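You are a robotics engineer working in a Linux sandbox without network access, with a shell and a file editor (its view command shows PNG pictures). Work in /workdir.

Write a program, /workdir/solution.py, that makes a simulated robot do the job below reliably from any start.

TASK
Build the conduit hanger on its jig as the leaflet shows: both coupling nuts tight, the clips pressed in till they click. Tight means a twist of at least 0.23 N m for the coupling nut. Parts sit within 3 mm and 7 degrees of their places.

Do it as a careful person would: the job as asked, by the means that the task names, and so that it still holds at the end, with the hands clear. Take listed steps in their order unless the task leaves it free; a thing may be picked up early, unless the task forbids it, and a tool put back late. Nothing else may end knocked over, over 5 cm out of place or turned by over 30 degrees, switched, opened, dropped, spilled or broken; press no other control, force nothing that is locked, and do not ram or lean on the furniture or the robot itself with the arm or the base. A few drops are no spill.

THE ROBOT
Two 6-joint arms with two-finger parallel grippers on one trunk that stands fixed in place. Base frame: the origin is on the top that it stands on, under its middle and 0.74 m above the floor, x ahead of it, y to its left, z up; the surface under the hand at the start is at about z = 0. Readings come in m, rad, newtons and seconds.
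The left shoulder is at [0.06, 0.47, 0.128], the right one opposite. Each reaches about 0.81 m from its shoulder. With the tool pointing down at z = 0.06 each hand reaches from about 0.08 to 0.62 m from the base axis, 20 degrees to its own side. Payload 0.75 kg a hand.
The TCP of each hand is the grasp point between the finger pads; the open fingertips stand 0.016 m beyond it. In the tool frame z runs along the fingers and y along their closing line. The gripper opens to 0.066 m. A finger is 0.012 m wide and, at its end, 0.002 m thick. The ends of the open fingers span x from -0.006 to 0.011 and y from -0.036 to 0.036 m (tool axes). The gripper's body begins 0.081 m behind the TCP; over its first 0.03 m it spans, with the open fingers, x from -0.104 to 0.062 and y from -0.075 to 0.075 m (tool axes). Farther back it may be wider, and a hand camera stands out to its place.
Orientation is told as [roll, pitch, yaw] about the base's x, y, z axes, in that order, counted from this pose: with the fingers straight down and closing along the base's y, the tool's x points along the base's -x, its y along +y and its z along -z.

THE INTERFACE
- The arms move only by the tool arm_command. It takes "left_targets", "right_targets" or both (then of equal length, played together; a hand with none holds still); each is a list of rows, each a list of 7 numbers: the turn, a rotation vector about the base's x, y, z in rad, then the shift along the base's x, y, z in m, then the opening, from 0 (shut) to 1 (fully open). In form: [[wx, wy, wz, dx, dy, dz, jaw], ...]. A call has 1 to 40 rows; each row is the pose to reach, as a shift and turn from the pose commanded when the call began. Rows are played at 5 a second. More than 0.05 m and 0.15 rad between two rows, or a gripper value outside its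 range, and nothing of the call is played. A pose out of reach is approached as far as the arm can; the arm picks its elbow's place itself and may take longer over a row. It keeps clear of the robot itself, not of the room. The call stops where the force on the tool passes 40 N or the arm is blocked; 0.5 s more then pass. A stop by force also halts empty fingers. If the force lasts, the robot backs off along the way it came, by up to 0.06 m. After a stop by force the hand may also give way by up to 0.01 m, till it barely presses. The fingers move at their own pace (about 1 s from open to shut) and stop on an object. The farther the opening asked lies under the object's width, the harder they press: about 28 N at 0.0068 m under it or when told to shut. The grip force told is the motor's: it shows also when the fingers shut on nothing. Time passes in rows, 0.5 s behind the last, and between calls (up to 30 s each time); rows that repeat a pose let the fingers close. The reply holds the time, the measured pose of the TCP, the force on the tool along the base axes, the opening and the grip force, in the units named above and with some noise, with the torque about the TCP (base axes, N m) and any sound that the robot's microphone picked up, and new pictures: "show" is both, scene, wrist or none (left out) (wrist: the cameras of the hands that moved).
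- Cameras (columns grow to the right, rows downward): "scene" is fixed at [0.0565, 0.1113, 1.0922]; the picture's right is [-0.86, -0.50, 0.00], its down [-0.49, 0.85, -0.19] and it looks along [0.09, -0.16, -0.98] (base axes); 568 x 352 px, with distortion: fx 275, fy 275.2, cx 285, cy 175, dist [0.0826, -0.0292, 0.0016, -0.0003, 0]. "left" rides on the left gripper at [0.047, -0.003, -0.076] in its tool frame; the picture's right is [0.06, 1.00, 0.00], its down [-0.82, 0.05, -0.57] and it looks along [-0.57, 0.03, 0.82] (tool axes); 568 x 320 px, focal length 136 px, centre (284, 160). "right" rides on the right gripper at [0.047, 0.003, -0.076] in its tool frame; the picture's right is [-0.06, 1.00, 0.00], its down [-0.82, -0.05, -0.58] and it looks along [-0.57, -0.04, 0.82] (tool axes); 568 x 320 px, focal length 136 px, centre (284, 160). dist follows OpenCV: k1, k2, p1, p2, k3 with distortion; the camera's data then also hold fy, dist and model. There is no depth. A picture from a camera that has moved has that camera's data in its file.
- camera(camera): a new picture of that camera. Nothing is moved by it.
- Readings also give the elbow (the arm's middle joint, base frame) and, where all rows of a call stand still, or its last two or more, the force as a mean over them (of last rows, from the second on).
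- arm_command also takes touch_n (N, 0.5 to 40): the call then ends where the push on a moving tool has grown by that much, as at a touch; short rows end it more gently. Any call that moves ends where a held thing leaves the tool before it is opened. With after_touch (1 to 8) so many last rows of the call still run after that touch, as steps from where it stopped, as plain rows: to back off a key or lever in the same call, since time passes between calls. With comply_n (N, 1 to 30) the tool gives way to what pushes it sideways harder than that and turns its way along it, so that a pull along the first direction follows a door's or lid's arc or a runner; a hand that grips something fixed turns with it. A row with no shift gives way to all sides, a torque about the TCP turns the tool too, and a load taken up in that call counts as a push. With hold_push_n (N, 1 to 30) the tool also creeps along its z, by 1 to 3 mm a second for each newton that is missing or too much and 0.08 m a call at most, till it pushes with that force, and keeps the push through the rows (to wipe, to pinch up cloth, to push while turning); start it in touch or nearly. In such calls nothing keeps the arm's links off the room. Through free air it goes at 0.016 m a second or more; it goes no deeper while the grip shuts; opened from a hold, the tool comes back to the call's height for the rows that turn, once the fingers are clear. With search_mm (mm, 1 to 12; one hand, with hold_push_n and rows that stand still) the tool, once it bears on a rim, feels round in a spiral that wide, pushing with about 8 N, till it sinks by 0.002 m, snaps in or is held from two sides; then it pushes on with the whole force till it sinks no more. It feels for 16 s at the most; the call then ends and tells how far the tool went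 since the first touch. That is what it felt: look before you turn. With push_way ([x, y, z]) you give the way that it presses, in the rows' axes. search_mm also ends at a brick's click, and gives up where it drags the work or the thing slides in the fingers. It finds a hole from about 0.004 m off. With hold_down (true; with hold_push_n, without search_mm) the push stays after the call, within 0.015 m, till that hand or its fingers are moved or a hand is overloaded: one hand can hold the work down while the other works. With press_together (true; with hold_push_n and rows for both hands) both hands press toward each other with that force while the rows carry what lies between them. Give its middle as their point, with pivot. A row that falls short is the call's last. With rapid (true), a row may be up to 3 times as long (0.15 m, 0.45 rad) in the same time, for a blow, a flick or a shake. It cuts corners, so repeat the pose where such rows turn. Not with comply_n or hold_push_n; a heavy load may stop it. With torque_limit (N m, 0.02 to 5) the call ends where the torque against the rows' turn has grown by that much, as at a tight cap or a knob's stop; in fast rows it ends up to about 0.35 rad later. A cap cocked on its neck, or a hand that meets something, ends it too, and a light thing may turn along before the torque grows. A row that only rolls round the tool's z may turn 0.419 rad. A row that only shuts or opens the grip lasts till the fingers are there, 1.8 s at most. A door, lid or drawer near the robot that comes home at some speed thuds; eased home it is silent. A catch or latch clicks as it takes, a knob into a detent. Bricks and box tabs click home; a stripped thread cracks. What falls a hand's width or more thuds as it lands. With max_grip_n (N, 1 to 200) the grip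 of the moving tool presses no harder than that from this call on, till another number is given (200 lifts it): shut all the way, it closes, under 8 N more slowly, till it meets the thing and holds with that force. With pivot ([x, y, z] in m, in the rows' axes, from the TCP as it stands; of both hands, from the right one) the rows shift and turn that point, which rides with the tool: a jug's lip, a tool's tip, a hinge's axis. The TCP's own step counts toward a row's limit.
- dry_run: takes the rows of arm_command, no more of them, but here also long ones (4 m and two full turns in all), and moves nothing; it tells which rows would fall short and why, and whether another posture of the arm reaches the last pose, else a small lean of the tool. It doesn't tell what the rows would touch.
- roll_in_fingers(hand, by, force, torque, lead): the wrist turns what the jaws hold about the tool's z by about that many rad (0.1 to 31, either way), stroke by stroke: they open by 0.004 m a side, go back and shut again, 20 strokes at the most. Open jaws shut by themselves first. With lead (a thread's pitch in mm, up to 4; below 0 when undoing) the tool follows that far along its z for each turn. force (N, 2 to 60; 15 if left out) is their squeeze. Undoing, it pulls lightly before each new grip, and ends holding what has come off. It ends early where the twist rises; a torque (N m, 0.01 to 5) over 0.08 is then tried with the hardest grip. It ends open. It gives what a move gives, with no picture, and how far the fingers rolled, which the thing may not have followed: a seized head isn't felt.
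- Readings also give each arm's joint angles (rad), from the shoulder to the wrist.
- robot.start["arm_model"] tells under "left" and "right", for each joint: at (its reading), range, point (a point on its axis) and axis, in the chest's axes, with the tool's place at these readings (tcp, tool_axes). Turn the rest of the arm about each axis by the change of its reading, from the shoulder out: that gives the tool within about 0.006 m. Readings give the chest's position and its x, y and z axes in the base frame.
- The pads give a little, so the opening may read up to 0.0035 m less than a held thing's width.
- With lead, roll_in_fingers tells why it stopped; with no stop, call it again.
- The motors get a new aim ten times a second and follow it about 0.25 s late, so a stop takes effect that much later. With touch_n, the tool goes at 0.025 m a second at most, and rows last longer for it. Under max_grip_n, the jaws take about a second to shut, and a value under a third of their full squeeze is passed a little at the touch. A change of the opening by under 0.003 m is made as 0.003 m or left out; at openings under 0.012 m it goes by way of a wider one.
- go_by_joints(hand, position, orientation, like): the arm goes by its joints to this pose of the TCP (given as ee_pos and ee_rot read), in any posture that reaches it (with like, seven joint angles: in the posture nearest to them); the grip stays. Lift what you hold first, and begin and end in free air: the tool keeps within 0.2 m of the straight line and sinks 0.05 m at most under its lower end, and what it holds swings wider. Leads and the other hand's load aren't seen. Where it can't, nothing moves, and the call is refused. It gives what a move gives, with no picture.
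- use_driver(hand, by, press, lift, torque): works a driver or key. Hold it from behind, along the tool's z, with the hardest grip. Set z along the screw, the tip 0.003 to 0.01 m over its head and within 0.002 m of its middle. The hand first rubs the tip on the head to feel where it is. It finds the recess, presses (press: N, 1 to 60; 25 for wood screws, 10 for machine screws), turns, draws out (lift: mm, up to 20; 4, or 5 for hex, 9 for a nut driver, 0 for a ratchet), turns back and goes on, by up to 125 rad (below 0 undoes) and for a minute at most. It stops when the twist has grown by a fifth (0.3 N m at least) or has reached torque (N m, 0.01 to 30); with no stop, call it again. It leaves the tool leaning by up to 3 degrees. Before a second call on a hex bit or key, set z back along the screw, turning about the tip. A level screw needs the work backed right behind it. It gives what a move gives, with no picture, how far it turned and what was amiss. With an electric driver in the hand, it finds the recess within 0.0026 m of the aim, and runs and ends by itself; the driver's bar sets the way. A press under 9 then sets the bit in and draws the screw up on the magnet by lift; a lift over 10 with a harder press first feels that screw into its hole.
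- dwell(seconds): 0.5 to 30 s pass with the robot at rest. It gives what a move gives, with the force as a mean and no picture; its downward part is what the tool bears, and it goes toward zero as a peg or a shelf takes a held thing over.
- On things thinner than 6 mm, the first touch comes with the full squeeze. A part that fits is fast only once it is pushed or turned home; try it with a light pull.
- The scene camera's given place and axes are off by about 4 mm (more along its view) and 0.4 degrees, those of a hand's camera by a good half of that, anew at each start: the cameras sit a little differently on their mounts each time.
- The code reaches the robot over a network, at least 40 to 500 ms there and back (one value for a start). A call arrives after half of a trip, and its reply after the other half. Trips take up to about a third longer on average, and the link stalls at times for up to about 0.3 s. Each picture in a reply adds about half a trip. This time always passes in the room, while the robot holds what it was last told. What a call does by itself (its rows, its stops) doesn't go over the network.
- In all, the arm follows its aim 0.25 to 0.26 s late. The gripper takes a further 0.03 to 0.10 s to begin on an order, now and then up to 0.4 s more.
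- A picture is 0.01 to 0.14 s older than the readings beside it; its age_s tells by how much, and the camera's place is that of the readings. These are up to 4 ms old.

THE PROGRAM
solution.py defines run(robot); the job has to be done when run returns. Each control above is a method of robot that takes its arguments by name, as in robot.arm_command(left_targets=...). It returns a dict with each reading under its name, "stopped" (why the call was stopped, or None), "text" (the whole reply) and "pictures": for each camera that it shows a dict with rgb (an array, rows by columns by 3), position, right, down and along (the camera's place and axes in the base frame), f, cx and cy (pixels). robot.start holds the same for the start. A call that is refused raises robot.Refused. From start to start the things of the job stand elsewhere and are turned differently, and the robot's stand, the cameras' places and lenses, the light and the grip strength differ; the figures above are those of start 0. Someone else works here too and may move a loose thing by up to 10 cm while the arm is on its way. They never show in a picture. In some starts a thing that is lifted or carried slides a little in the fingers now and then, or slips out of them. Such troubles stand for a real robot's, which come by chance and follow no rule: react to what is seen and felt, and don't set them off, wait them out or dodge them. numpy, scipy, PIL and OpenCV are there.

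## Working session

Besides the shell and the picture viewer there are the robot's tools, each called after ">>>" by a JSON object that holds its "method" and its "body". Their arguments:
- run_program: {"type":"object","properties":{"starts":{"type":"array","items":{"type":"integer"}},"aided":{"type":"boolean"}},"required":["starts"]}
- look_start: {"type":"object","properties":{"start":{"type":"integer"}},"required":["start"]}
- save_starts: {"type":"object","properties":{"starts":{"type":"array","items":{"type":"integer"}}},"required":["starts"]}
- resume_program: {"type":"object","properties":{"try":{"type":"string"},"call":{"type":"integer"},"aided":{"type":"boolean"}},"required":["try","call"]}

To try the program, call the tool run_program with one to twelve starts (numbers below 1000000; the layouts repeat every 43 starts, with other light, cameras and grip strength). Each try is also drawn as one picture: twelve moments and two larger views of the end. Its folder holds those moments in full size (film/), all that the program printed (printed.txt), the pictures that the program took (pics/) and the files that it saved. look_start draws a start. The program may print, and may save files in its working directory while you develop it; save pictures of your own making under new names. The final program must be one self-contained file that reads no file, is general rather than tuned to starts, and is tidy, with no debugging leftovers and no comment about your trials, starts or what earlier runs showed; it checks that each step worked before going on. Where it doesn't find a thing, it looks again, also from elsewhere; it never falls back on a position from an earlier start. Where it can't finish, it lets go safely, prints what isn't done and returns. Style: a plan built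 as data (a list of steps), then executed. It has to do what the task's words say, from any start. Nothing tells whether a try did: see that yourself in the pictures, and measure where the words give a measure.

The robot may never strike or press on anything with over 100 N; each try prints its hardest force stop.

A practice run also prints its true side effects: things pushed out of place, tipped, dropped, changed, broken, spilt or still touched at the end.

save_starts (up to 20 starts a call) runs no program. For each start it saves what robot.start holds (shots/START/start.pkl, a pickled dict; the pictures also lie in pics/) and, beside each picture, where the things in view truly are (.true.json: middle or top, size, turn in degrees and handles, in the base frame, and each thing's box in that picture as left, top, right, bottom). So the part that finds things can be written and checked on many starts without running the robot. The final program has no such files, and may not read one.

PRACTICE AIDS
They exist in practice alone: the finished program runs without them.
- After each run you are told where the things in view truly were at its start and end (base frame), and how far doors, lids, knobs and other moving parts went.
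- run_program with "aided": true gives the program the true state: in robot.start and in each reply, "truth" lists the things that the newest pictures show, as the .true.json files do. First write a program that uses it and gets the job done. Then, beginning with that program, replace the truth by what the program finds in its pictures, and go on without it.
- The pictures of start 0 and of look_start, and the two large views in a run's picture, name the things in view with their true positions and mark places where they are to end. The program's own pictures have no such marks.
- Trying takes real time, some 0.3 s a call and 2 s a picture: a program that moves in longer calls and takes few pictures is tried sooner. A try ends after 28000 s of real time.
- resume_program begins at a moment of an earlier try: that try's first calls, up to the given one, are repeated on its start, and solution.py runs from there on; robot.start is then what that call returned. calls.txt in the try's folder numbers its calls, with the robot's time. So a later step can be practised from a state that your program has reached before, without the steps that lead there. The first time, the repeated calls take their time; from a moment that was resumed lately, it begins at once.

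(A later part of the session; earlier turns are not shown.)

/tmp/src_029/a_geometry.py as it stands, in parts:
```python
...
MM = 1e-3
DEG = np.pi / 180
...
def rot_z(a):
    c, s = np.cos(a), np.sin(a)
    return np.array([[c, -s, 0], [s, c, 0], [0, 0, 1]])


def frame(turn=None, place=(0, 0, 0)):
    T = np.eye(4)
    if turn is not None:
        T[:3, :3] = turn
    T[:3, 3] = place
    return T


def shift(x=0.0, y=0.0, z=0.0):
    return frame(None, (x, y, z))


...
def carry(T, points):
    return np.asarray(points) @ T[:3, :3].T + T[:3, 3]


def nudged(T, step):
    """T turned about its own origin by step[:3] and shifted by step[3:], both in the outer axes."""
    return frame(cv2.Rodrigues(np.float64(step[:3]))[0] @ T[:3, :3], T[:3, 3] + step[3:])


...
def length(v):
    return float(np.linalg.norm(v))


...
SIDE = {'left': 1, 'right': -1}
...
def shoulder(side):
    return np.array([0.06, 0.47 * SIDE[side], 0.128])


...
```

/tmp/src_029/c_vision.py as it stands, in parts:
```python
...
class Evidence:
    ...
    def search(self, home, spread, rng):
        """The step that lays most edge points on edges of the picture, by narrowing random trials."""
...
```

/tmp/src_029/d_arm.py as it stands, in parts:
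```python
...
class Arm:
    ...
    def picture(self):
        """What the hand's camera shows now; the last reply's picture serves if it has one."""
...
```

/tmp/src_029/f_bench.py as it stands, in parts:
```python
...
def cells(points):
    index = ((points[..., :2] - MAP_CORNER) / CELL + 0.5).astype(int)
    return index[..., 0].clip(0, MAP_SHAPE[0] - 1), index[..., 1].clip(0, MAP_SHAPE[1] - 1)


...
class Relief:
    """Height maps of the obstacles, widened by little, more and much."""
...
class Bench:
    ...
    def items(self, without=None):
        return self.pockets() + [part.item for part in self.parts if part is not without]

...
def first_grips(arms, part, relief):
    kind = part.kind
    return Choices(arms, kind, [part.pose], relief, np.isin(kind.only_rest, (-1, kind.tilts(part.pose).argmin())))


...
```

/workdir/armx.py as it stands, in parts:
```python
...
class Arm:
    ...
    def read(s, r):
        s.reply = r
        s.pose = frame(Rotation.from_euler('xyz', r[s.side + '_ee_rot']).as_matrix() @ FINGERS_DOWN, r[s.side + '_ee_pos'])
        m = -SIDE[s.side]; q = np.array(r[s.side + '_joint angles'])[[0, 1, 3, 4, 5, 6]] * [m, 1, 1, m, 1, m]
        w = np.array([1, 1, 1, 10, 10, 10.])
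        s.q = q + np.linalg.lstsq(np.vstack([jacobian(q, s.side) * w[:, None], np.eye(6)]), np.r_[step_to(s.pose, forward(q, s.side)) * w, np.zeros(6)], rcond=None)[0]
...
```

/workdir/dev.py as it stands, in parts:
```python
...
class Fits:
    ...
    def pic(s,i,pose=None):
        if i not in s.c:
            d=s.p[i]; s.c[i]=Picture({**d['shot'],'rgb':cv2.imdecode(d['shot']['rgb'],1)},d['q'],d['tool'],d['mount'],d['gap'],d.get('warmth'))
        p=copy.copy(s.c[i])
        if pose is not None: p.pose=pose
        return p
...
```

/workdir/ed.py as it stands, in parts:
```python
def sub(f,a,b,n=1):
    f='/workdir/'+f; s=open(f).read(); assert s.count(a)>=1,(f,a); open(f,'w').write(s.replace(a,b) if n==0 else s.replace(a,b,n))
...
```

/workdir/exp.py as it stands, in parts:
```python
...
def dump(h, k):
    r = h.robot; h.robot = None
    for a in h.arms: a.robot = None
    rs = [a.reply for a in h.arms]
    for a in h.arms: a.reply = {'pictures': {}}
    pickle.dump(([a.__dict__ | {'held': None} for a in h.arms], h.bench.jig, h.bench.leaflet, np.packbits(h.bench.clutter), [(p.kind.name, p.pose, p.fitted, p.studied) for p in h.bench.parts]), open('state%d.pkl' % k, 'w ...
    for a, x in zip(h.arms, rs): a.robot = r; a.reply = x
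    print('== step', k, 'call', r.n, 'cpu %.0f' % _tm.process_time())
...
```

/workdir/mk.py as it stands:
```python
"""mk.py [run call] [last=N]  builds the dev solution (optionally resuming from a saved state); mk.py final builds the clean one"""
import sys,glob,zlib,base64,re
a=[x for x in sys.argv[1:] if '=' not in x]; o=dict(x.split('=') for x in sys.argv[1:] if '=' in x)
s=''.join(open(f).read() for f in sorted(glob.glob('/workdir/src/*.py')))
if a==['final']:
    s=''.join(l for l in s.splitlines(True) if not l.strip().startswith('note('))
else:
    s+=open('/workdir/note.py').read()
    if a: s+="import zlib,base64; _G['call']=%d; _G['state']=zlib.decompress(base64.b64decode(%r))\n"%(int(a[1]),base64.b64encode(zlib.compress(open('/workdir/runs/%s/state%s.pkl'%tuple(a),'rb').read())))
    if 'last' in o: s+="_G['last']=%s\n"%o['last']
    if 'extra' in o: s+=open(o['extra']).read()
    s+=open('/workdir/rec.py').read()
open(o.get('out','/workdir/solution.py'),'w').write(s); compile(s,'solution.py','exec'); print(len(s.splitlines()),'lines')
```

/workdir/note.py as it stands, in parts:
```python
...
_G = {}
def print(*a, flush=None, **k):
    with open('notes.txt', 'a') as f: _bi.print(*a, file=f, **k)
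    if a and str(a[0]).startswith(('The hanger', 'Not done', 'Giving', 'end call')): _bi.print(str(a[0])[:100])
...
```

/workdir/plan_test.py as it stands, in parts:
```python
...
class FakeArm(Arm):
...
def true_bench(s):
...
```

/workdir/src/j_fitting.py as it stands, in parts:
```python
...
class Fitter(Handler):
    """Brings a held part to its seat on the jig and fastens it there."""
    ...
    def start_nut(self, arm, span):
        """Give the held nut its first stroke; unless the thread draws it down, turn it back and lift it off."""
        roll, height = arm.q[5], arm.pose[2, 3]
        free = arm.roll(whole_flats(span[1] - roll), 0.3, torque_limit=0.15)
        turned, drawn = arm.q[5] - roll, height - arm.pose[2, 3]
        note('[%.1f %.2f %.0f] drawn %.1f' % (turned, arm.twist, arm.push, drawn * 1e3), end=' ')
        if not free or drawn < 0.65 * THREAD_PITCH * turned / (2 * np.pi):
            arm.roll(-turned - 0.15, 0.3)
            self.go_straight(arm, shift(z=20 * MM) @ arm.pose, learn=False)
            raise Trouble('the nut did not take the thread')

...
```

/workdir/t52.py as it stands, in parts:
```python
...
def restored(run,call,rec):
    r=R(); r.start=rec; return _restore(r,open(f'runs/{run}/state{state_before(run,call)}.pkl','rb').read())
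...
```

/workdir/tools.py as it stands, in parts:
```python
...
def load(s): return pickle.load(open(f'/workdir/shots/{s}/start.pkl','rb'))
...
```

```bash
cd /workdir; awk '/== step 9/{f=1} /== step 10/{f=0} f' runs/030_start105/notes.txt | cut -c1-200;  awk '/== step 11/{f=1} /== step 12/{f=0} f' runs/030_start108/notes.txt | cut -c1-200; grep -h -B3 "drawn 0.8" runs/030*/notes.txt | cut -c1-200
```

```text
== step 9 small clip call 424 t 993 cpu 94
 take left pitch 45 w 31 final 0.37 142 [-9.6 -0.1 0.5 -0.7] a1.6 short [0.3 -0.7 0.5] push 2 gap 29.7 N 33
  held 0.49 0.49 0.50 #0 137 [1.8 -9.3 0.7 -0.2 -0.0 -0.8] seat 0.51 122 [4.4 -1.4 0.1 0.4]
  held 0.51 0.50 0.50 #0 141 [0.5 3.1 1.8 -0.2 -0.0 -0.1] seat 0.56 208 [1.7 -0.3 -0.2 0.9]
h0.3 lower 5.1 aimed -0.5 push 1>12 [0.5 -0.3 -0.6]
  held 0.51 0.50 0.50 #0 136 [0.2 4.1 2.1 -0.2 -0.0 0.1] seat 0.58 212 [5.5 -1.4 -0.6 0.3]
h0.4 lower 6.7 aimed 3.4 push 2>9 [5.6 -0.3 0.1]
  held 0.53 0.53 0.53 #0 141 [-0.7 1.5 2.8 -0.1 -0.0 -0.2] seat 0.60 213 [6.4 -1.5 -0.7 0.8]
h0.5 lower 6.5 aimed 2.1 push 3>12 [0.6 -0.4 -0.3]
  held 0.50 0.51 0.50 #0 144 [-1.2 0.1 2.9 -0.1 -0.0 -0.4] seat 0.60 198 [5.4 -1.6 0.1 0.3]
h0.5 lower 6.4 aimed 4.0 push 2>13 [8.5 -0.0 0.4]
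  held 0.49 0.50 0.50 #0 144 [-1.0 -0.1 3.0 -0.1 -0.0 -0.4] seat 0.58 214 [5.4 -0.9 -0.3 1.3]
h0.7 h0.2 lower 5.9 aimed -0.2 push 1>12 [5.4 0.2 -0.1]
  held 0.49 0.49 0.49 #0 144 [0.0 2.2 2.2 -0.1 -0.0 -0.2] seat 0.58 198 [4.1 -0.8 -0.2 1.4]
h1.1 h1.2 h0.3 lower 4.7 aimed -1.3 push 2>13 [-2.4 0.4 0.2]
  held 0.52 0.52 0.52 #0 145 [-1.3 1.0 2.6 -0.1 0.0 -0.4] seat 0.63 201 [5.7 -1.5 0.4 0.9]
h1.2 h1.3 h1.1 h0.3 lower 6.2 aimed 2.4 push 1>11 [3.3 0.2 -0.3]
  held 0.50 0.51 0.50 #0 129 [0.2 2.1 1.9 -0.2 -0.0 0.1] seat 0.62 219 [7.7 -1.5 -1.2 -0.1]
h0.7 h1.9 h0.3 lower 7.3 aimed 1.9 push 2>12 [1.1 0.3 -0.5]
  held 0.51 0.50 0.50 #0 141 [0.3 4.3 2.5 -0.1 -0.0 -0.1] seat 0.60 216 [6.7 -1.4 -0.9 0.3]
h0.9 h0.8 h0.7 lower 0.3 aimed -4.8 push 1>11 [0.6 0.0 -0.0]
14 {#496 heard: snap} 17 click
   truth [230 175  61] -90.0 0 mine [229 174 61]

== step 11 large clip call 604 t 1639 cpu 159
 study large clip rest 1 1.07 [44 43 43] [-0.1 0.7 -0.8 -0.0 0.0 0.0] [273 -461 11] [-0.2 0.6 -0.2]
   truth [ 273 -461   11] 69.0 90 mine [273 -461 11]
 take right pitch -37 w 38  0.47 185 [-3.4 0.3 0.2 -0.7] a1.6 short [-0.2 -0.5 0.2] push 2 gap 35.9 N 31
  held 0.65 0.65 0.65 #0 215 [5.8 -80 -6.4 -2.9 -0.4 1.5] h1.4 lower 0.6 aimed -2.1 push 2>14 [3.9 0.6 0.2]
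  left 0.62 [1.0 0.7 -0.2 -0.2]
   truth [ 273 -459   20] 0.0 0 mine [274 -461 20]
 take right pitch -0 w 22 final 0.55 137 [1.5 0.2 1.6 -0.3] short [-1.2 0.1 0.4] push 2 gap 21.4 N 31
  held 0.64 0.64 0.64 #0 147 [-0.9 11 -3.1 0.0 -0.1 -0.5] seat 0.71 137 [-3.0 0.1 -0.1 0.9]
  held 0.62 0.61 0.61 #0 146 [1.6 30 -0.2 0.2 0.0 1.7] seat 0.59 138 [-5.2 0.3 -0.3 1.4]
h1.6 h1.9 h1.4 h0.8 lower 4.6 aimed 1.1 push 1>10 [-5.8 1.2 0.7]
  held 0.63 0.63 0.63 #0 147 [1.6 29 -0.0 0.2 0.0 1.6] seat 0.58 129 [-5.4 0.0 0.0 1.2]
h0.7 h1.1 h0.7 lower 5.2 aimed 3.3 push 1>10 [0.8 -1.0 0.6]
  held 0.60 0.60 0.60 #0 147 [0.1 29 0.6 0.3 0.1 1.5] seat 0.59 125 [-6.1 0.1 0.3 1.1]
h0.7 h0.6 lower 4.4 aimed 1.8 push 0>9 [3.7 0.7 0.6]
  held 0.62 0.62 0.61 #0 147 [1.4 30 0.5 0.3 0.0 1.6] seat 0.61 138 [-6.1 -0.1 -0.6 1.4]
h0.2 lower 4.6 aimed 0.9 push 2>12 [1.1 0.8 0.6]
  held 0.64 0.64 0.64 #0 148 [1.6 32 -1.2 0.3 -0.0 1.6] seat 0.64 120 [-7.1 -0.1 -0.0 1.2]
h0.5 lower 4.9 aimed 0.8 push 2>15 [3.6 0.2 1.0]
  held 0.62 0.62 0.62 #0 149 [-0.5 50 0.0 0.6 0.1 1.3] seat 0.60 129 [-6.7 0.1 0.4 1.1]
h1.0 h0.7 h0.4 lower -0.6 aimed -6.6 push 2>17 [2.0 -0.2 0.3]
{#670 heard: snap} 18 click
   truth [280 -75  64] -91.0 0 mine [281 -74 65]

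  held 0.49 0.49 0.49 #0 56 [0.6 3.4 1.3 0.1 -0.0 -1.1] seat 0.56 615 [-3.5 -0.8 -0.1 0.3]
  held 0.48 0.49 0.50 #0 55 [0.6 1.4 1.0 0.0 -0.0 -1.1] seat 0.51 627 [-2.2 -0.9 -0.1 0.2]
h0.5 lower -0.2 aimed -0.7 push 0>11 [-1.2 1.0 0.5]
[5.2 0.01 6] drawn 0.8 h0.9 g15.9 [5.2 0.00 8] h1.7 h0.3 g15.9 [10.5 0.01 5] h0.5 g15.9 [15.7 0.07 5] h1.0 g15.9 [20.9 -0.00 6] h0.6 g15.9 [26.1 0.01 7] h0.9 g15.9 {#382 stopped in row 14 (right hand)
--
  held 0.57 0.57 0.57 #0 58 [0.5 9.6 -0.7 0.6 0.3 0.5] seat 0.52 342 [-2.3 0.1 -1.1 1.6]
  held 0.53 0.54 0.55 #0 58 [1.6 9.1 -1.2 0.5 0.3 0.7] seat 0.52 335 [-1.4 -0.1 -1.3 1.4]
h0.4 lower -1.0 aimed 0.7 push 2>8 [-0.7 -0.3 -0.0]
[5.2 0.04 0] drawn 0.8 h2.4 h1.1 g16.0 [5.2 0.03 9] h0.3 g16.0 [10.5 0.00 7] h0.6 g16.0 [15.7 0.04 5] h1.1 g16.0 [20.9 0.02 6] h0.4 g16.0 [26.2 0.02 5] h0.2 g16.0 {#400 stopped in row 14 (left hand): 
```

```bash
cd /workdir; cat > t84.py <<'E'
from t52 import *
# first strut attempt: true offset of the strut at contact and its parts
for d in sorted(glob.glob('runs/02[89]_start*')+glob.glob('runs/030_start*'),key=lambda d:int(d.split('start')[1])%43):
    txt=open(d+'/notes.txt').read(); blocks=re.findall(r'== step 4 strut call (\d+)(.*?)== step \d+ [a-z ]+ call (\d+)',txt+' ',re.S)
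    p=txt.split('== step 4 ')[-1]; lo=int(re.search(r'call (\d+)',p).group(1)); hi=int(re.search(r'== step \d+ [a-z ]+ call (\d+)',p).group(1)); p=p.split('== step')[0]
    if 'final' not in p: continue
    tk=re.findall(r' take (\w+) pitch (\S+) w 41 final',p)[-1]; p=p.split('final')[-1]
    V=lambda s:np.array(s.split(),float)
    H=re.findall(r'held \S+ \S+ \S+ #\d \d+ \[([^\]]*)\] seat (\S+) (\d+) \[([^\]]*)\]',p); LW=re.findall(r'lower (\S+) aimed \S+ push \S+ \[([^\]]*)\]',p)
    L=[]; f=open(d+'/log.pkl','rb')
    for i in range(hi+1): L.append(pickle.load(f))
    s=tk[0]; pics=[i for i in range(lo,hi) if L[i][2]['pictures'] and 39e-3<L[i][2][s+'_finger_gap']<42e-3]
    pics=pics[-len(H):]
    j=pics[1]; pic=L[j][2]; T=[t for t in pic['truth'] if 'strut' in t['name']][0]
    k=[i for i in range(j+1,hi) if L[i][2]['pictures']][0]
    for q in pic['pictures'].values(): q['rgb']=cv2.imdecode(q['rgb'],1)
    h=restored(d[5:],j,pic); a=[x for x in h.arms if x.side==s][0]
    jig=h.bench.jig[:3,3]*1e3; true_jig=np.array([round((jig[0]-30)/50)*50+30,round(jig[1]/25)*25])
    c=np.array(T['centre'])*1e3
    # last hover before the first sink
    P=lambda r:np.array(r[s+'_ee_pos'])*1e3
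    sink=[i for i in range(j+1,k) if len(L[i][1].get(s+'_targets',[]))==4 and L[i][1][s+'_targets'][1]==L[i][1][s+'_targets'][3]]
    e=c+P(L[sink[0]][2])-P(pic)
    print(d[5:],'L%d'%(int(d.split('start')[1])%43),s[0],tk[1],'n',len(LW),'jig err',jig[:2]-true_jig,'true off',e[:2]-true_jig,'yaw',T['yaw'],'seat',H[1][1],H[1][2],V(H[1][3]),'lower',LW[0][0],V(LW[0][1]))
E
python t84.py 2>&1 | cut -c1-190
```

```text
029_start87 L1 l -0 n 1 jig err [-0.1 0.2] true off [0.5 -1.1] yaw 90.0 seat 0.25 23 [-0.5 -0.2 -0.3 0.3] lower -0.3 [-0.9 0.2 0.8]
029_start88 L2 l -0 n 1 jig err [-0.2 -0.3] true off [-0.4 0.0] yaw 90.0 seat 0.24 25 [0.2 0.1 -0.0 -0.0] lower 0.4 [-0.5 -0.5 -1.1]
029_start89 L3 l 15 n 1 jig err [0.2 0.1] true off [-0.2 0.0] yaw -90.0 seat 0.16 23 [-0.6 -0.2 -0.0 -0.0] lower 0.2 [0.2 0.9 -1.5]
029_start90 L4 l 0 n 1 jig err [-0.4 0.0] true off [1.2 -0.2] yaw -90.0 seat 0.20 22 [0.4 0.2 -0.3 0.2] lower 0.1 [0.8 1.2 -0.5]
029_start91 L5 r -30 n 1 jig err [-0.2 -0.3] true off [-0.5 1.1] yaw -90.0 seat 0.38 111 [-0.0 0.8 0.1 0.6] lower 0.5 [2.0 -0.8 1.0]
030_start91 L5 r 15 n 1 jig err [-0.3 -0.3] true off [0.5 0.7] yaw -90.0 seat 0.42 36 [-1.0 0.4 0.4 0.4] lower 0.0 [-1.0 0.3 0.5]
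029_start92 L6 r 0 n 1 jig err [-0.4 0.2] true off [0.9 0.4] yaw 90.0 seat 0.25 23 [-1.2 0.5 0.4 0.5] lower 0.0 [0.5 0.5 0.4]
029_start93 L7 l 0 n 1 jig err [-0.3 0.3] true off [0.0 -1.1] yaw 90.0 seat 0.22 23 [0.4 0.2 -0.1 0.1] lower 0.3 [-0.7 -0.2 -0.7]
029_start94 L8 l 0 n 1 jig err [-0.2 -0.4] true off [-0.7 -0.3] yaw 90.0 seat 0.30 20 [-0.2 -0.1 -0.3 0.3] lower -0.1 [0.1 -0.1 -0.3]
029_start95 L9 l -0 n 1 jig err [-0.4 -0.9] true off [1.0 -0.6] yaw 90.0 seat 0.20 25 [0.5 0.2 -0.1 0.1] lower 1.2 [1.0 0.3 -1.2]
029_start96 L10 r 0 n 1 jig err [-0.1 0.7] true off [-0.6 -0.8] yaw 90.0 seat 0.14 23 [-0.4 -0.2 -0.5 0.3] lower 1.0 [4.6 0.4 0.8]
029_start97 L11 l -0 n 1 jig err [-0.1 0.5] true off [-1.0 0.0] yaw 90.0 seat 0.18 22 [0.1 0.0 -0.2 0.2] lower 0.5 [0.9 -0.8 -0.2]
029_start98 L12 r -0 n 1 jig err [0.3 -0.1] true off [0.9 0.4] yaw -90.0 seat 0.28 24 [-1.6 0.7 0.3 0.3] lower 0.3 [3.4 0.2 0.9]
030_start99 L13 r -0 n 1 jig err [0.2 -0.1] true off [-0.1 1.3] yaw -90.0 seat 0.17 21 [-0.3 0.1 -0.0 -0.1] lower 0.6 [-0.5 -1.0 -0.2]
030_start100 L14 l 0 n 1 jig err [-0.6 -0.3] true off [0.4 -0.8] yaw 90.0 seat 0.27 24 [0.1 0.0 -0.3 0.2] lower -0.3 [-3.7 0.6 -1.0]
030_start101 L15 r 15 n 10 jig err [-0.2 -0.5] true off [0.9 0.9] yaw -90.0 seat 0.40 25 [-1.1 0.4 0.8 0.7] lower 10.4 [2.7 0.0 1.0]
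030_start102 L16 r -15 n 1 jig err [0.6 -0.6] true off [-0.3 -0.4] yaw -90.0 seat 0.41 34 [0.6 0.3 -0.4 0.5] lower 0.6 [-1.7 0.9 -0.3]
030_start103 L17 l 0 n 1 jig err [0.3 -0.3] true off [-0.5 -0.9] yaw 90.0 seat 0.32 24 [-0.5 -0.2 -0.3 0.2] lower -0.0 [-4.8 0.4 -0.4]
030_start104 L18 l 30 n 2 jig err [0.1 0.7] true off [0.5 -2.1] yaw -90.0 seat 0.29 35 [1.2 0.4 0.1 -0.1] lower 18.2 [2.4 0.9 -2.2]
030_start105 L19 l 0 n 1 jig err [-0.3 -0.2] true off [0.4 -0.1] yaw 90.0 seat 0.17 25 [0.9 0.4 -0.0 0.0] lower 0.4 [-0.3 0.5 0.3]
030_start106 L20 l -15 n 1 jig err [-0.3 -0.6] true off [0.3 0.8] yaw 90.0 seat 0.48 40 [-1.0 -0.5 0.1 0.3] lower -0.1 [2.7 1.1 0.5]
030_start107 L21 l 15 n 10 jig err [-0.9 -2.2] true off [1.4 -1.0] yaw 90.0 seat 0.34 24 [1.0 0.4 -0.8 0.7] lower 10.2 [3.8 0.6 -1.0]
030_start108 L22 r 0 n 1 jig err [0.6 0.2] true off [0.1 0.6] yaw 90.0 seat 0.16 24 [-0.7 0.3 -0.0 -0.0] lower 1.0 [-0.1 -0.1 -0.7]
030_start110 L24 l -0 n 1 jig err [-1.0 -0.3] true off [1.1 0.4] yaw 90.0 seat 0.20 22 [0.4 0.2 -0.1 0.1] lower 1.4 [0.4 -0.0 -0.7]
028_start68 L25 l -0 n 1 jig err [0.1 -0.2] true off [1.2 -0.5] yaw 90.0 seat 0.22 25 [0.8 0.3 0.1 -0.2] lower 0.6 [-1.4 0.2 -0.6]
028_start72 L29 r -15 n 1 jig err [0.6 -0.4] true off [0.6 -0.2] yaw -90.0 seat 0.35 74 [0.7 0.3 -0.1 -0.2] lower 0.7 [-0.1 1.1 1.0]
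028_start73 L30 l 0 n 1 jig err [-0.4 -0.2] true off [0.6 -0.0] yaw 90.0 seat 0.18 20 [0.6 0.2 -0.2 0.2] lower 0.3 [1.7 0.1 -0.1]
028_start74 L31 r 0 n 1 jig err [-0.2 -0.5] true off [1.2 1.0] yaw 90.0 seat 0.16 24 [-0.1 0.0 -0.0 -0.1] lower 2.0 [-3.8 0.1 0.4]
028_start78 L35 r 0 n 1 jig err [-0.4 -0.5] true off [0.6 0.2] yaw 90.0 seat 0.25 24 [0.2 -0.1 0.1 0.1] lower 0.4 [-0.8 0.4 0.4]
028_start79 L36 r 0 n 1 jig err [0.3 0.1] true off [0.2 0.2] yaw -90.0 seat 0.23 22 [-1.0 0.4 0.1 0.1] lower 0.7 [1.2 0.8 -0.4]
028_start80 L37 l 0 n 1 jig err [-0.3 0.2] true off [-0.1 -0.6] yaw 90.0 seat 0.26 25 [1.0 0.5 -0.1 0.1] lower -0.2 [-0.7 1.0 -0.6]
028_start81 L38 l 15 n 1 jig err [-0.2 0.5] true off [0.2 -0.4] yaw -90.0 seat 0.36 33 [0.0 -0.0 -0.4 0.2] lower 0.1 [-4.6 -0.0 -0.7]
028_start82 L39 r -30 n 1 jig err [0.0 -0.1] true off [-0.3 -0.4] yaw -90.0 seat 0.42 88 [0.3 0.3 0.0 -0.2] lower 1.2 [1.8 -0.5 1.3]
028_start83 L40 l 15 n 1 jig err [-0.2 0.2] true off [-0.4 -0.3] yaw -90.0 seat 0.45 23 [-1.0 -0.5 -0.1 0.1] lower -0.1 [1.5 1.4 -0.5]
028_start84 L41 r -15 n 1 jig err [-0.1 -0.1] true off [0.4 -0.8] yaw 90.0 seat 0.51 38 [1.0 0.6 -0.2 0.1] lower 0.2 [-1.4 0.5 0.4]
028_start85 L42 l 0 n 1 jig err [0.2 -0.6] true off [0.1 -0.2] yaw 90.0 seat 0.21 23 [-1.0 -0.4 -0.2 0.1] lower 0.2 [-1.7 -0.4 -0.1]
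```

```bash
cd /workdir; grep -n "== step [789]" runs/030_start100/notes.txt; cat > /tmp/force.py <<'E'
_sn = Fitter.start_nut
def _forced(self, arm, span):
    global THREAD_PITCH
    _G['nuts'] = _G.get('nuts', 0) + 1
    THREAD_PITCH = 9 * MM if _G['nuts'] in (1, 2, 4) else 1.5 * MM
    try: _sn(self, arm, span)
    except Trouble:
        arm.picture(); print('\nAFTER', [(t['name'], np.round(np.array(t['centre']) * 1e3, 1).tolist(), t['tilt']) for t in _G['robot'].truth if abs(t['centre'][0] - 0.28) < 0.01]); raise
Fitter.start_nut = _forced
E
c=$(grep -m1 "== step 7" runs/030_start100/notes.txt | sed 's/.*call \([0-9]*\).*/\1/'); echo $c; python mk.py 030_start100 $c last=9 extra=/tmp/force.py
```

```text
99:== step 7 coupling nut call 222 t 571 cpu 86
114:== step 8 coupling nut call 314 t 775 cpu 90
130:== step 9 small clip call 399 t 968 cpu 98
222
2309 lines
```

>>> {"method": "resume_program", "body": {"try": "030_start100", "call": 222, "aided": true}}

```text
start 100: the program ran to its end; ended at 1224 s after 279 calls; force stops 0; side effects: none; picture: runs/031_start100/film.png
truly, at the start (base frame, m): slotted strut middle [0.395, 0.05, 0.011], turned -90.0 degrees; hex bolt middle [0.273, 0.278, 0.024], turned -98.0 degrees; square washer middle [0.332, 0.436, 0.017], turned -110.0 degrees; saddle washer middle [0.177, 0.174, 0.008], turned 100.0 degrees; hex bolt middle [0.478, 0.413, 0.024], turned 20.0 degrees; square washer middle [0.307, 0.368, 0.017], turned -110.0 degrees; saddle washer middle [0.48, 0.281, 0.008], turned -82.0 degrees; coupling nut middle [0.349, -0.053, 0.009], turned 147.0 degrees; coupling nut middle [0.116, -0.081, 0.009], turned 149.0 degrees; small conduit clip middle [0.279, -0.43, 0.011],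 turned 86.0 degrees; large conduit clip middle [0.475, 0.151, 0.011], turned -99.0 degrees; large conduit clip middle [0.488, -0.274, 0.018], turned -27.0 degrees; small conduit clip middle [0.035, -0.166, 0.011], turned 103.0 degrees; clip holder middle [0.35, -0.25, 0.008], turned -90.0 degrees; spanner middle [0.486, -0.262, 0.005], turned -69.0 degrees; conduit hanger leaflet middle [0.644, 0.089, 0.133], turned -95.0 degrees
truly, at the end (base frame, m): slotted strut middle [0.28, 0.05, 0.041], turned 90.0 degrees; saddle washer middle [0.281, 0.175, 0.049], turned -91.0 degrees; saddle washer middle [0.279, -0.075, 0.049], turned -90.0 degrees; coupling nut middle [0.28, -0.075, 0.072], turned 38.0 degrees; coupling nut middle [0.28, 0.175, 0.072], turned 155.0 degrees; small conduit clip middle [0.279, -0.43, 0.011], turned 86.0 degrees; large conduit clip middle [0.475, 0.151, 0.011], turned -99.0 degrees; large conduit clip middle [0.488, -0.274, 0.018], turned -27.0 degrees; small conduit clip middle [0.035, -0.166, 0.011], turned 103.0 degrees; clip holder middle [0.35, -0.25, 0.008], turned -90.0 degrees; washer holder middle [0.319, 0.402, 0.007], turned -110.0 degrees; spanner middle [0.486, -0.262, 0.005], turned -69.0 degrees; conduit hanger leaflet middle [0.644, 0.089, 0.133], turned -95.0 degrees
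end call 501 t 1223 cpu 39 MB 243
```

```bash
cd /workdir; cut -c1-420 runs/031_start100/notes.txt | grep -E "drawn|AFTER|Trouble|twist|held .*lower|left "
```

```text
  held 0.55 0.55 0.55 #0 82 [0.6 9.3 4.2 0.5 0.2 -0.9] h1.0 lower 1.0 aimed -3.6 push 1>7 [-2.8 0.4 1.7]
  left 0.63 [-5.5 0.4 2.2 0.1]
 take left pitch -0 w 17 final 0.45 77 [-4.1 -0.4 -0.1 0.1] a2.5 short [0.8 -0.6 -0.3] push 2 gap 15.9 N 33
[5.2 0.00 8] drawn 1.1 
AFTER [('slotted strut', [281.0, 49.0, 41.0], 0), ('hex bolt', [280.0, 175.0, 42.0], 0), ('square washer', [280.0, -75.0, 27.0], 0), ('saddle washer', [281.0, 174.0, 49.0], 0), ('hex bolt', [280.0, -75.0, 42.0], 0), ('square washer', [281.0, 175.0, 27.0], 0), ('saddle washer', [281.0, -75.0, 49.0], 0), ('coupling nut', [280.0, 175.0, 100.0], 179), ('small conduit clip', [279.0, -430.0, 11.0], 90)]
Trouble with the coupling nut at -125 mm: the nut did not take the thread.
  held 0.56 0.56 0.58 #0 69 [-3.9 -17 0.2 -0.5 -0.1 -0.7] h0.5 lower 0.0 aimed -3.1 push 0>13 [2.4 0.1 -0.8]
  left 0.73 [2.6 -0.6 -0.0 0.1]
 take left pitch 0 w 17 final 0.61 76 [1.1 -0.3 -0.4 0.1] short [-0.3 -0.4 0.3] push 2 gap 15.9 N 33
[5.2 0.01 5] drawn 1.5 
AFTER [('slotted strut', [281.0, 49.0, 41.0], 0), ('hex bolt', [280.0, 175.0, 42.0], 0), ('square washer', [280.0, -75.0, 27.0], 0), ('saddle washer', [281.0, 174.0, 49.0], 0), ('hex bolt', [280.0, -75.0, 42.0], 0), ('square washer', [281.0, 175.0, 27.0], 0), ('saddle washer', [281.0, -75.0, 49.0], 0), ('coupling nut', [281.0, 176.0, 99.0], 180), ('small conduit clip', [279.0, -430.0, 11.0], 90)]
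Trouble with the coupling nut at -125 mm: the nut did not take the thread.
  held 0.66 0.64 0.64 #0 71 [-2.1 -9.5 -0.0 -0.2 -0.1 -0.9] h1.0 lower -0.3 aimed -1.7 push 1>12 [-2.6 -0.7 -0.0]
  left 0.50 [5.5 -0.9 -0.3 0.1]
  held 0.53 0.53 0.64 #2 113 [0.6 28 3.8 0.3 0.2 0.4] h1.5 lower 0.8 aimed -4.8 push 1>10 [0.5 -1.5 0.7]
  left 0.52 [-13 -1.0 0.8 0.1]
  held 0.86 0.86 0.87 #0 92 [-0.9 -8.2 0.8 -0.6 0.1 -2.1] h0.5 lower 0.6 aimed -2.6 push 2>8 [0.2 -0.6 2.0]
  left 0.72 [-3.3 -0.4 2.4 0.3]
 take left pitch 0 w 17 final 0.63 76 [7.4 0.4 -0.2 0.1] a1.5 a4.3 short [-0.5 -0.1 1.6] push 2 gap 15.9 N 33
[5.2 0.07 2] drawn 1.4 h0.5 g15.9 [5.2 -0.02 3] h0.9 g15.9 [10.5 0.03 4] h0.8 g15.9 [15.7 -0.00 6] h1.1 g16.1 [20.9 0.05 4] h0.3 g15.9 [26.1 0.06 4] h0.8 g15.9 {#377 stopped in row 14 (left hand): the torque grew by the amount asked; the commanded pose is now the measured one} [29.8 -0.28 -0] 
The twist on the coupling nut at -125 mm came to 0.44 N m.
  held 0.53 0.53 0.53 #0 77 [0.8 8.1 1.8 0.1 0.1 -0.7] h0.6 lower 1.1 aimed -2.7 push 2>11 [-9.9 0.4 1.1]
  left 0.82 [5.4 0.4 1.3 0.2]
[5.2 -0.04 8] drawn 1.1 
AFTER [('slotted strut', [280.0, 50.0, 41.0], 0), ('hex bolt', [280.0, 175.0, 42.0], 0), ('square washer', [280.0, -75.0, 27.0], 0), ('saddle washer', [281.0, 175.0, 49.0], 0), ('hex bolt', [280.0, -75.0, 42.0], 0), ('square washer', [280.0, 175.0, 27.0], 0), ('saddle washer', [279.0, -75.0, 49.0], 0), ('coupling nut', [280.0, -75.0, 101.0], 179), ('coupling nut', [280.0, 175.0, 72.0], 180), ('small conduit clip', [2
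Trouble with the coupling nut at +125 mm: the nut did not take the thread.
  held 0.61 0.61 0.61 #0 74 [0.4 -13 -0.6 -0.6 0.1 -0.9] h1.7 lower 0.4 aimed -1.2 push 1>14 [0.4 0.6 0.9]
  left 0.59 [6.7 0.7 0.9 0.1]
[5.2 -0.00 4] drawn 1.1 h1.0 g15.9 [5.2 -0.02 6] h0.5 g15.9 [10.5 -0.00 9] h0.6 g15.9 [15.7 0.02 8] h0.6 g15.9 [20.9 0.02 5] h0.6 g15.9 [26.1 0.01 9] h0.9 g15.9 {#484 stopped in row 14 (right hand): the torque grew by the amount asked; the commanded pose is now the measured one} [29.8 -0.34 0] 
The twist on the coupling nut at +125 mm came to 0.40 N m.
```

```bash
cd /workdir; python - <<'E'
from ed import *
sub('src/j_fitting.py',"drawn < 0.65 * THREAD_PITCH","drawn < 0.7 * THREAD_PITCH")
E
cat plan_test.py | head -60; sed -n 1,147p src/a_geometry.py | sed -n 60,147p; grep -h "has moved" runs/02[5-9]*/notes.txt runs/030*/notes.txt | sed 's/.*: the/the/' | sort | uniq -c
```

```text
from dev import *
import time
NAMES={'hex bolt':'bolt','slotted strut':'strut','small conduit clip':'small clip','large conduit clip':'large clip'}
class FakeArm(Arm):
    def __init__(s,side): s.side=side; s.errors=np.zeros(18); s.held=None; s.shunned=[]; s.gap=s.opening=.066; s.q=joints_for(tool_pose([.27,.45*SIDE[side],.22]),side)
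def true_parts(T):
    out=[]
    for t in T:
        n=NAMES.get(t['name'],t['name'])
        if n in KINDS:
            k=KINDS[n]; lying=t['tilt']>45; yaw=t['yaw']*DEG+(np.pi/2 if lying else 0)
            r=k.rests[1 if lying else 0]; out.append(Part(k,frame(rot_z(yaw),[*t['centre'][:2],max(0,t['centre'][2]-carry(r,k.solid.centre)[2]) if (lying or 'square' in n) else 0])@r))
    return out
def true_bench(s):
    T=truth(s); b=Bench(); b.parts=true_parts(T)
    for t in T:
        P=frame(rot_z(t['yaw']*DEG),t['centre'])
        if 'leaflet' in t['name']: b.stand_leaflet(P@frame(rot_z(np.pi/2)))
        if t['name'] in('spanner','clip holder'): b.clutter|=footprint(carry(P,np.c_[rectangle(*t['size'][:2]),np.zeros(4)]))
        if t['name']=='clip holder': b.holder|=footprint(carry(P,np.c_[rectangle(.203,.047),np.zeros(4)]))
    return b

ST=[('bolt',-125,18),('bolt',125,18),('square washer',-125,27.1),('square washer',125,27.1),('strut',0,30.4),('saddle washer',-125,40.8),('saddle washer',125,40.8),('coupling nut',-125,60),('coupling nut',125,60),('small clip',-75,42.4),('large clip',-25,42.4),('large clip',25,42.4),('small clip',75,42.4)]
if __name__=='__main__':
  J=pickle.load(open('jigs.pkl','rb')); tot=0
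  for s in eval(sys.argv[1]):
    b=true_bench(s); b.jig=frame(rot_z(J[s][2]*DEG),[*J[s][:2],0]); arms=[FakeArm(x) for x in SIDE]; out=[]; t0=time.time()
    for name,x,z in ST:
        goal=b.jig@shift(x*MM,0,z*MM); ps=[p for p in b.parts if p.kind.name==name and not p.fitted]
        if not ps: out.append('?'); continue
        p=min(ps,key=lambda p:length(p.middle-goal[:3,3])); txt=''
        for n in range(6):
            try: tr=next_transfer(arms,b,p,[goal]+([goal@frame(rot_z(a*DEG)) for a in (20,40)] if p.kind.threaded else []))
            except Trouble as e: txt+='FAIL:%s(%.2f,%.2f)'%(name,*p.middle[:2]); break
            a=tr.arm; tot+=1
            if tr.target is None: txt+='MAKESHIFT'; break
            pass; txt+=a.side[0].upper()+'*'*int(tr.skewed); rc=Relief(b,p).cost(tr.tool[None],tr.opening)[0]; txt+='(%.0f)'%rc if rc>=3 else ''; q=joints_for(tr.tool[None],a.side); br=body_room(a.side,tr.tool[None],q,tr.opening)[0]*1e3; txt+='<%.0f>'%br if br<10 else ''
            try:
                T=tr.tool; a.gap=a.opening=tr.width+SPARE_GAP; route(a,Relief(b),T@shift(z=-BACK_OFF)); a.q=a.joints(shift(z=.03)@T); a.held=p; a.grasp=tr.grasp; a.gap=a.opening=tr.width
                T=tr.target@inverse(tr.grasp); route(a,Relief(b,p),shift(z=.05 if tr.final else .03)@T); a.q=a.joints(T@shift(z=-BACK_OFF))
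            except Trouble as e: txt+='!way'
            a.held=None; p.pose=tr.target
            if tr.final: break
        p.pose=goal; p.fitted=True; out.append(txt)
    print(s,' '.join(out),'%.0fs'%(time.time()-t0),flush=True)
  print(tot)
def nudged(T, step):
    """T turned about its own origin by step[:3] and shifted by step[3:], both in the outer axes."""
    return frame(cv2.Rodrigues(np.float64(step[:3]))[0] @ T[:3, :3], T[:3, 3] + step[3:])


def step_to(A, B):
    """The step that nudges B onto A."""
    R = A[:3, :3] @ B[:3, :3].T
    axis, cosine = np.array([R[2, 1] - R[1, 2], R[0, 2] - R[2, 0], R[1, 0] - R[0, 1]]), R.trace() - 1
    if cosine < -1.9:
        return np.concatenate([Rotation.from_matrix(R).as_rotvec(), A[:3, 3] - B[:3, 3]])
    return np.concatenate([axis * np.arctan2(length(axis), cosine) / (length(axis) + 1e-30), A[:3, 3] - B[:3, 3]])


def length(v):
    return float(np.linalg.norm(v))


FINGERS_DOWN = np.diag([-1.0, 1.0, -1.0])


def tool_pose(place, yaw=0.0, pitch=0.0, roll=0.0):
    return frame(rot_z(yaw) @ rot_y(pitch) @ rot_x(roll) @ FINGERS_DOWN, place)


# ---------------------------------------------------------------- kinematics

SIDE = {'left': 1, 'right': -1}
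UPPER_ARM, FOREARM, HAND = np.array([0.0596, 0.0, 0.3]), 0.3, 0.1998


def shoulder(side):
    return np.array([0.06, 0.47 * SIDE[side], 0.128])


def chain(q, side):
    """The tool's pose, and a point on and the direction of each joint's axis."""
    base = rot_z(q[0])
    upper = base @ rot_y(q[1])
    fore = upper @ rot_y(q[2])
    rolled = fore @ rot_z(q[3])
    bent = rolled @ rot_y(q[4])
    start = shoulder(side)
    elbow = start + upper @ UPPER_ARM
    wrist = elbow + fore[:, 2] * FOREARM
    points = np.array([start, start, elbow, wrist, wrist, wrist])
    axes = np.array([UP, base[:, 1], base[:, 1], fore[:, 2], rolled[:, 1], bent[:, 2]])
    return frame(bent @ rot_z(q[5]), wrist + bent[:, 2] * HAND), points, axes


def forward(q, side):
    return chain(q, side)[0]


def jacobian(q, side, point=None):
    T, points, axes = chain(q, side)
    return np.vstack([axes.T, np.cross(axes, (T[:3, 3] if point is None else point) - points).T])


def joints_for(T, side):
    """Joint angles for a pose or a stack of poses, elbow up; NaN where the arm is too short."""
    turn = T[..., :3, :3]
    wrist = T[..., :3, 3] - turn[..., 2] * HAND - shoulder(side)
    out, span = np.hypot(wrist[..., 0], wrist[..., 1]), length(UPPER_ARM)
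    crook = np.arctan2(UPPER_ARM[0], UPPER_ARM[2])
    with np.errstate(invalid='ignore'):
        bend = np.arccos((out ** 2 + wrist[..., 2] ** 2 - span ** 2 - FOREARM ** 2) / (2 * span * FOREARM))
    q0 = np.arctan2(wrist[..., 1], wrist[..., 0])
    q1 = np.arctan2(out, wrist[..., 2]) - np.arctan2(FOREARM * np.sin(bend), span + FOREARM * np.cos(bend)) - crook
    q2 = bend + crook
    c, s, ce, se = (v[..., None] for v in (np.cos(q0), np.sin(q0), np.cos(q1 + q2), np.sin(q1 + q2)))
    ahead = c * turn[..., 0, :] + s * turn[..., 1, :]
    x, y = ce * ahead - se * turn[..., 2, :], c * turn[..., 1, :] - s * turn[..., 0, :]
    z = se * ahead + ce * turn[..., 2, :]
    return np.stack([q0, q1, q2, np.arctan2(y[..., 2], x[..., 2]), np.arccos(np.clip(z[..., 2], -1, 1)),
                     np.arctan2(z[..., 1], -z[..., 0])], -1)


def gravity_torques(q, side):
    """Roughly what the arm's own weight asks of each joint, in N m."""
    T, points, axes = chain(q, side)
    masses = [(1, 1.0, (points[0] + points[2]) / 2), (2, 1.0, (points[2] + points[3]) / 2),
              (5, 0.9, points[3] + 0.07 * T[:3, 2] - 0.015 * T[:3, 0])]
    torques = np.zeros(6)
    for last, mass, centre in masses:
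        arm = centre - points
        torques[:last + 1] += (9.8 * mass * (arm[:, 0] * axes[:, 1] - arm[:, 1] * axes[:, 0]))[:last + 1]
    return torques
     10 the bolt has moved.
      6 the coupling nut has moved.
      1 the large clip has moved.
      3 the small clip has moved.
      1 the square washer has moved.
      1 the strut has moved.
```

```bash
cd /workdir; cat > t85.py <<'E'
from plan_test import *
rng=np.random.default_rng(int(sys.argv[1])); J=pickle.load(open('jigs.pkl','rb')); arms=[FakeArm(x) for x in SIDE]
bad=[]; n=0; per={}
for s in range(43):
    b=true_bench(s); b.jig=frame(rot_z(J[s][2]*DEG),[*J[s][:2],0])
    for p in b.parts:
        if p.kind.name in('square washer','strut'): continue
        rel=Relief(b,p); home=p.pose; base=shift(z=-p.bottom)@home
        for k in range(6):
            a=rng.uniform(0,6.28); r=rng.uniform(.05,.1); p.pose=nudged(base,np.r_[0,0,rng.uniform(-1.5,1.5),r*np.cos(a),r*np.sin(a),0]); m=p.middle
            if rel.roomy[cells(carry(p.pose,p.kind.skin))].any() or length(m[:2])<.065 or min(length(m[:2]-shoulder(x)[:2]) for x in SIDE)<.12: continue
            n+=1; c=first_grips(arms,p,rel).costs.min(); per.setdefault(p.kind.name,[]).append(np.isinf(c))
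            if np.isinf(c): bad.append((s,p.kind.name,*(m[:2]*1e3).round()))
        p.pose=home
print(n,len(bad),{k:round(np.mean(v),3) for k,v in per.items()}); [print(x) for x in bad]
pickle.dump(bad,open('/tmp/bad.pkl','wb'))
E
timeout 550 python t85.py 0 | sed 's/np.float64//g' | paste - - - | cut -c1-200
```

```text
1809 16 {'bolt': (0.006), 'saddle washer': (0.008), 'coupling nut': (0.009), 'small clip': (0.003), 'large clip': (0.018)}	(5, 'coupling nut', (-39.0), (-103.0))	(5, 'coupling nut', (-48.0), (-138.0))
(5, 'large clip', (-65.0), (-302.0))	(6, 'large clip', (-24.0), (-380.0))	(10, 'small clip', (28.0), (-351.0))
(11, 'coupling nut', (11.0), (-70.0))	(12, 'bolt', (-18.0), (-68.0))	(16, 'large clip', (-3.0), (-363.0))
(16, 'large clip', (22.0), (-353.0))	(21, 'bolt', (-35.0), (395.0))	(24, 'saddle washer', (674.0), (204.0))
(24, 'saddle washer', (539.0), (190.0))	(25, 'saddle washer', (4.0), (143.0))	(33, 'large clip', (-77.0), (-137.0))
(33, 'large clip', (-77.0), (-149.0))	(33, 'large clip', (-53.0), (-192.0))	
```

```bash
cd /workdir; grep -h "Trouble with.*\(left the tool\|slipped\)" runs/02[0-9]*/notes.txt runs/030*/notes.txt 2>/dev/null | sed 's/.*Trouble with the \([a-z ]*\) at.*/\1/' | sort | uniq -c; ls runs | grep -c "^02\|^030"; grep -l "Trouble with the strut" runs/*/notes.txt; grep -h "Trouble with the strut" runs/*/notes.txt | sed 's/.*Trouble with//' | cut -c1-120 | sort | uniq -c
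```

```text
      1 bolt
      8 coupling nut
      4 large clip
      4 saddle washer
      5 small clip
      4 square washer
      1 strut
77
runs/023_start56/notes.txt
runs/028_start82/notes.txt
runs/029_start88/notes.txt
      2  the strut at +0 mm: no strut lies where one was seen.
      1  the strut at +0 mm: stopped in row 4 (left hand): the held thing left the tool; the commanded pose is now the measured 
      1  the strut at +0 mm: the strut has moved.
```

```bash
cd /workdir; cat > t86.py <<'E'
from t52 import *
# every drop: what, at which height, how it came to lie
for d in sorted(glob.glob('runs/02[5-9]_start*')+glob.glob('runs/030_start*')):
    txt=open(d+'/notes.txt').read(); cs=[(int(a),b) for a,b in re.findall(r'\{#(\d+) stopped in row \d+ \((\w+) hand\): the held thing left',txt)]
    if not cs: continue
    L=[]; f=open(d+'/log.pkl','rb')
    while True:
        try: n,k,r=pickle.load(f); r['pictures']=list(r['pictures']); L.append((n,k,r))
        except EOFError: break
    for c,s in cs:
        r=L[c][2]; g=[i for i in range(c) if L[i][2][s+'_gripper_force']<8][-1]+1
        name=re.findall(r'== step \d+ ([a-z ]+) call',txt.split('{#%d stopped'%c)[0]); name=name[-1] if name else 'aside'
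        after=txt.split('{#%d stopped'%c)[1]; m=re.search(r'truth (\[[^\]]*\]) (\S+) (\S+)',after)
        print(d[5:],name,'at',(np.array(r[s+'_ee_pos'])*1e3).round(),'held %.1f s, %d calls'%(r['time_s']-L[g][2]['time_s'],c-g),'->',m and (m.group(1),m.group(3)))
E
python t86.py
```

```text
025_start67 saddle washer at [595 227 48] held 0.0 s, 0 calls -> ('[615 222   8]', '0')Traceback (most recent call last):
  File "/workdir/t86.py", line 11, in <module>
    r=L[c][2]; g=[i for i in range(c) if L[i][2][s+'_gripper_force']<8][-1]+1
                                         ~~~~~~~^^^^^^^^^^^^^^^^^^^^
KeyError: 'left_gripper_force'
```

```bash
cd /workdir; sed -i "s/g=\[i for i in range(c) if L\[i\]\[2\]\[s+'_gripper_force'\]<8\]\[-1\]+1/g=c/; s/'held %.1f s, %d calls'%(r\['time_s'\]-L\[g\]\[2\]\['time_s'\],c-g),//" t86.py; python t86.py; awk '/== step 4/{f=1} /== step 5/{f=0} f' runs/028_start82/notes.txt | cut -c1-200
```

```text
025_start67 saddle washer at [595 227 48] -> ('[615 222   8]', '0')
027_start109 coupling nut at [377 36 48] -> ('[374  38  15]', '0')
027_start68 square washer at [412 184 110] -> ('[434 203   3]', '0')
027_start68 square washer at [339 -18 93] -> ('[382  25  24]', '0')
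027_start68 bolt at [283 -71 72] -> ('[265 -86  31]', '79')
027_start73 square washer at [365 273 90] -> ('[365 274  17]', '0')
027_start76 coupling nut at [460 -289 65] -> ('[ 463 -286   15]', '0')
028_start80 saddle washer at [389 436 83] -> ('[347 486  12]', '9')
028_start82 strut at [400 44 128] -> ('[402  45  11]', '0')
028_start83 saddle washer at [315 408 40] -> ('[307 411   8]', '0')
028_start83 saddle washer at [312 409 42] -> ('[307 411   8]', '0')
029_start87 small clip at [280 26 90] -> ('[280  25  62]', '0')
029_start92 large clip at [397 -274 55] -> ('[ 399 -284   11]', '90')
029_start96 coupling nut at [276 -493 88] -> ('[ 201 -448    9]', '90')
029_start97 large clip at [380 -122 79] -> ('[ 338 -146   19]', '91')
029_start97 large clip at [292 -40 102] -> ('[410 -50  11]', '90')
030_start102 coupling nut at [398 11 82] -> ('[380 -23   9]', '90')
030_start105 small clip at [178 -73 150] -> ('[ 239 -111   11]', '90')
030_start107 square washer at [340 386 95] -> ('[340 397  17]', '0')
030_start107 small clip at [207 -115 65] -> ('[197 -78  18]', '180')
030_start108 coupling nut at [202 -305 103] -> ('[ 119 -301    9]', '90')
030_start108 coupling nut at [133 -308 70] -> ('[ 114 -329    9]', '90')
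030_start108 small clip at [177 -13 138] -> ('[161   4  18]', '0')
030_start108 small clip at [268 -112 140] -> ('[216 -97  11]', '90')
== step 4 strut call 137 t 409 cpu 100
 study strut rest 0 1.29 [65 65 65] [0.2 -0.4 -0.0 0.0 -0.0 -0.0] [401 43 11] [-0.0 -0.3 0.5]
   truth [401  43  11] -73.0 0 mine [401 43 11]
 take left pitch -0 w 41 final 0.82 509 [0.2 0.1 -0.1 -0.1] short [0.5 0.5 0.7] push 2 gap 40.6 N 33
{#144 stopped in row 4 (left hand): the held thing left the tool; the commanded pose is now the measured one} Trouble with the strut at +0 mm: stopped in row 4 (left hand): the held thing left the too

== step 4 strut call 146 t 435 cpu 105
 spot strut 1.20 0.00 [402 45 10]
 spot strut 0.89 0.00 [-77 192 11]
 spot strut 0.55 0.00 [340 256 8.8]
 study strut rest 0 1.18 [56 57 57] [-0.8 2.1 -0.1 -0.0 -0.1 0.0] [399 54 11] [-2.6 9.0 0.7]
   truth [402  45  11] -73.0 0 mine [399 54 11]
 take right pitch -30 w 41 final 0.77 659 [1.1 2.3 -8.6 0.6] short [0.6 -0.1 -0.1] push 1 gap 40.9 N 34
  held 0.61 0.61 0.60 #0 634 [2.0 6.5 -3.2 -0.6 0.1 0.3] seat 0.43 62 [0.1 0.0 -0.2 0.2]
  held 0.62 0.62 0.62 #0 656 [4.9 5.6 -1.5 -0.7 -0.0 0.2] seat 0.42 88 [0.3 0.3 0.0 -0.2]
h0.5 lower 1.2 aimed -2.7 push -2>5 [1.8 -0.5 1.3]
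   truth [280  51  41] -90.0 0 mine [280 50 41]
  sits 0.67 0.67 1115 [1.3 7.9 -0.5 -0.4 1.1 1.1]
```

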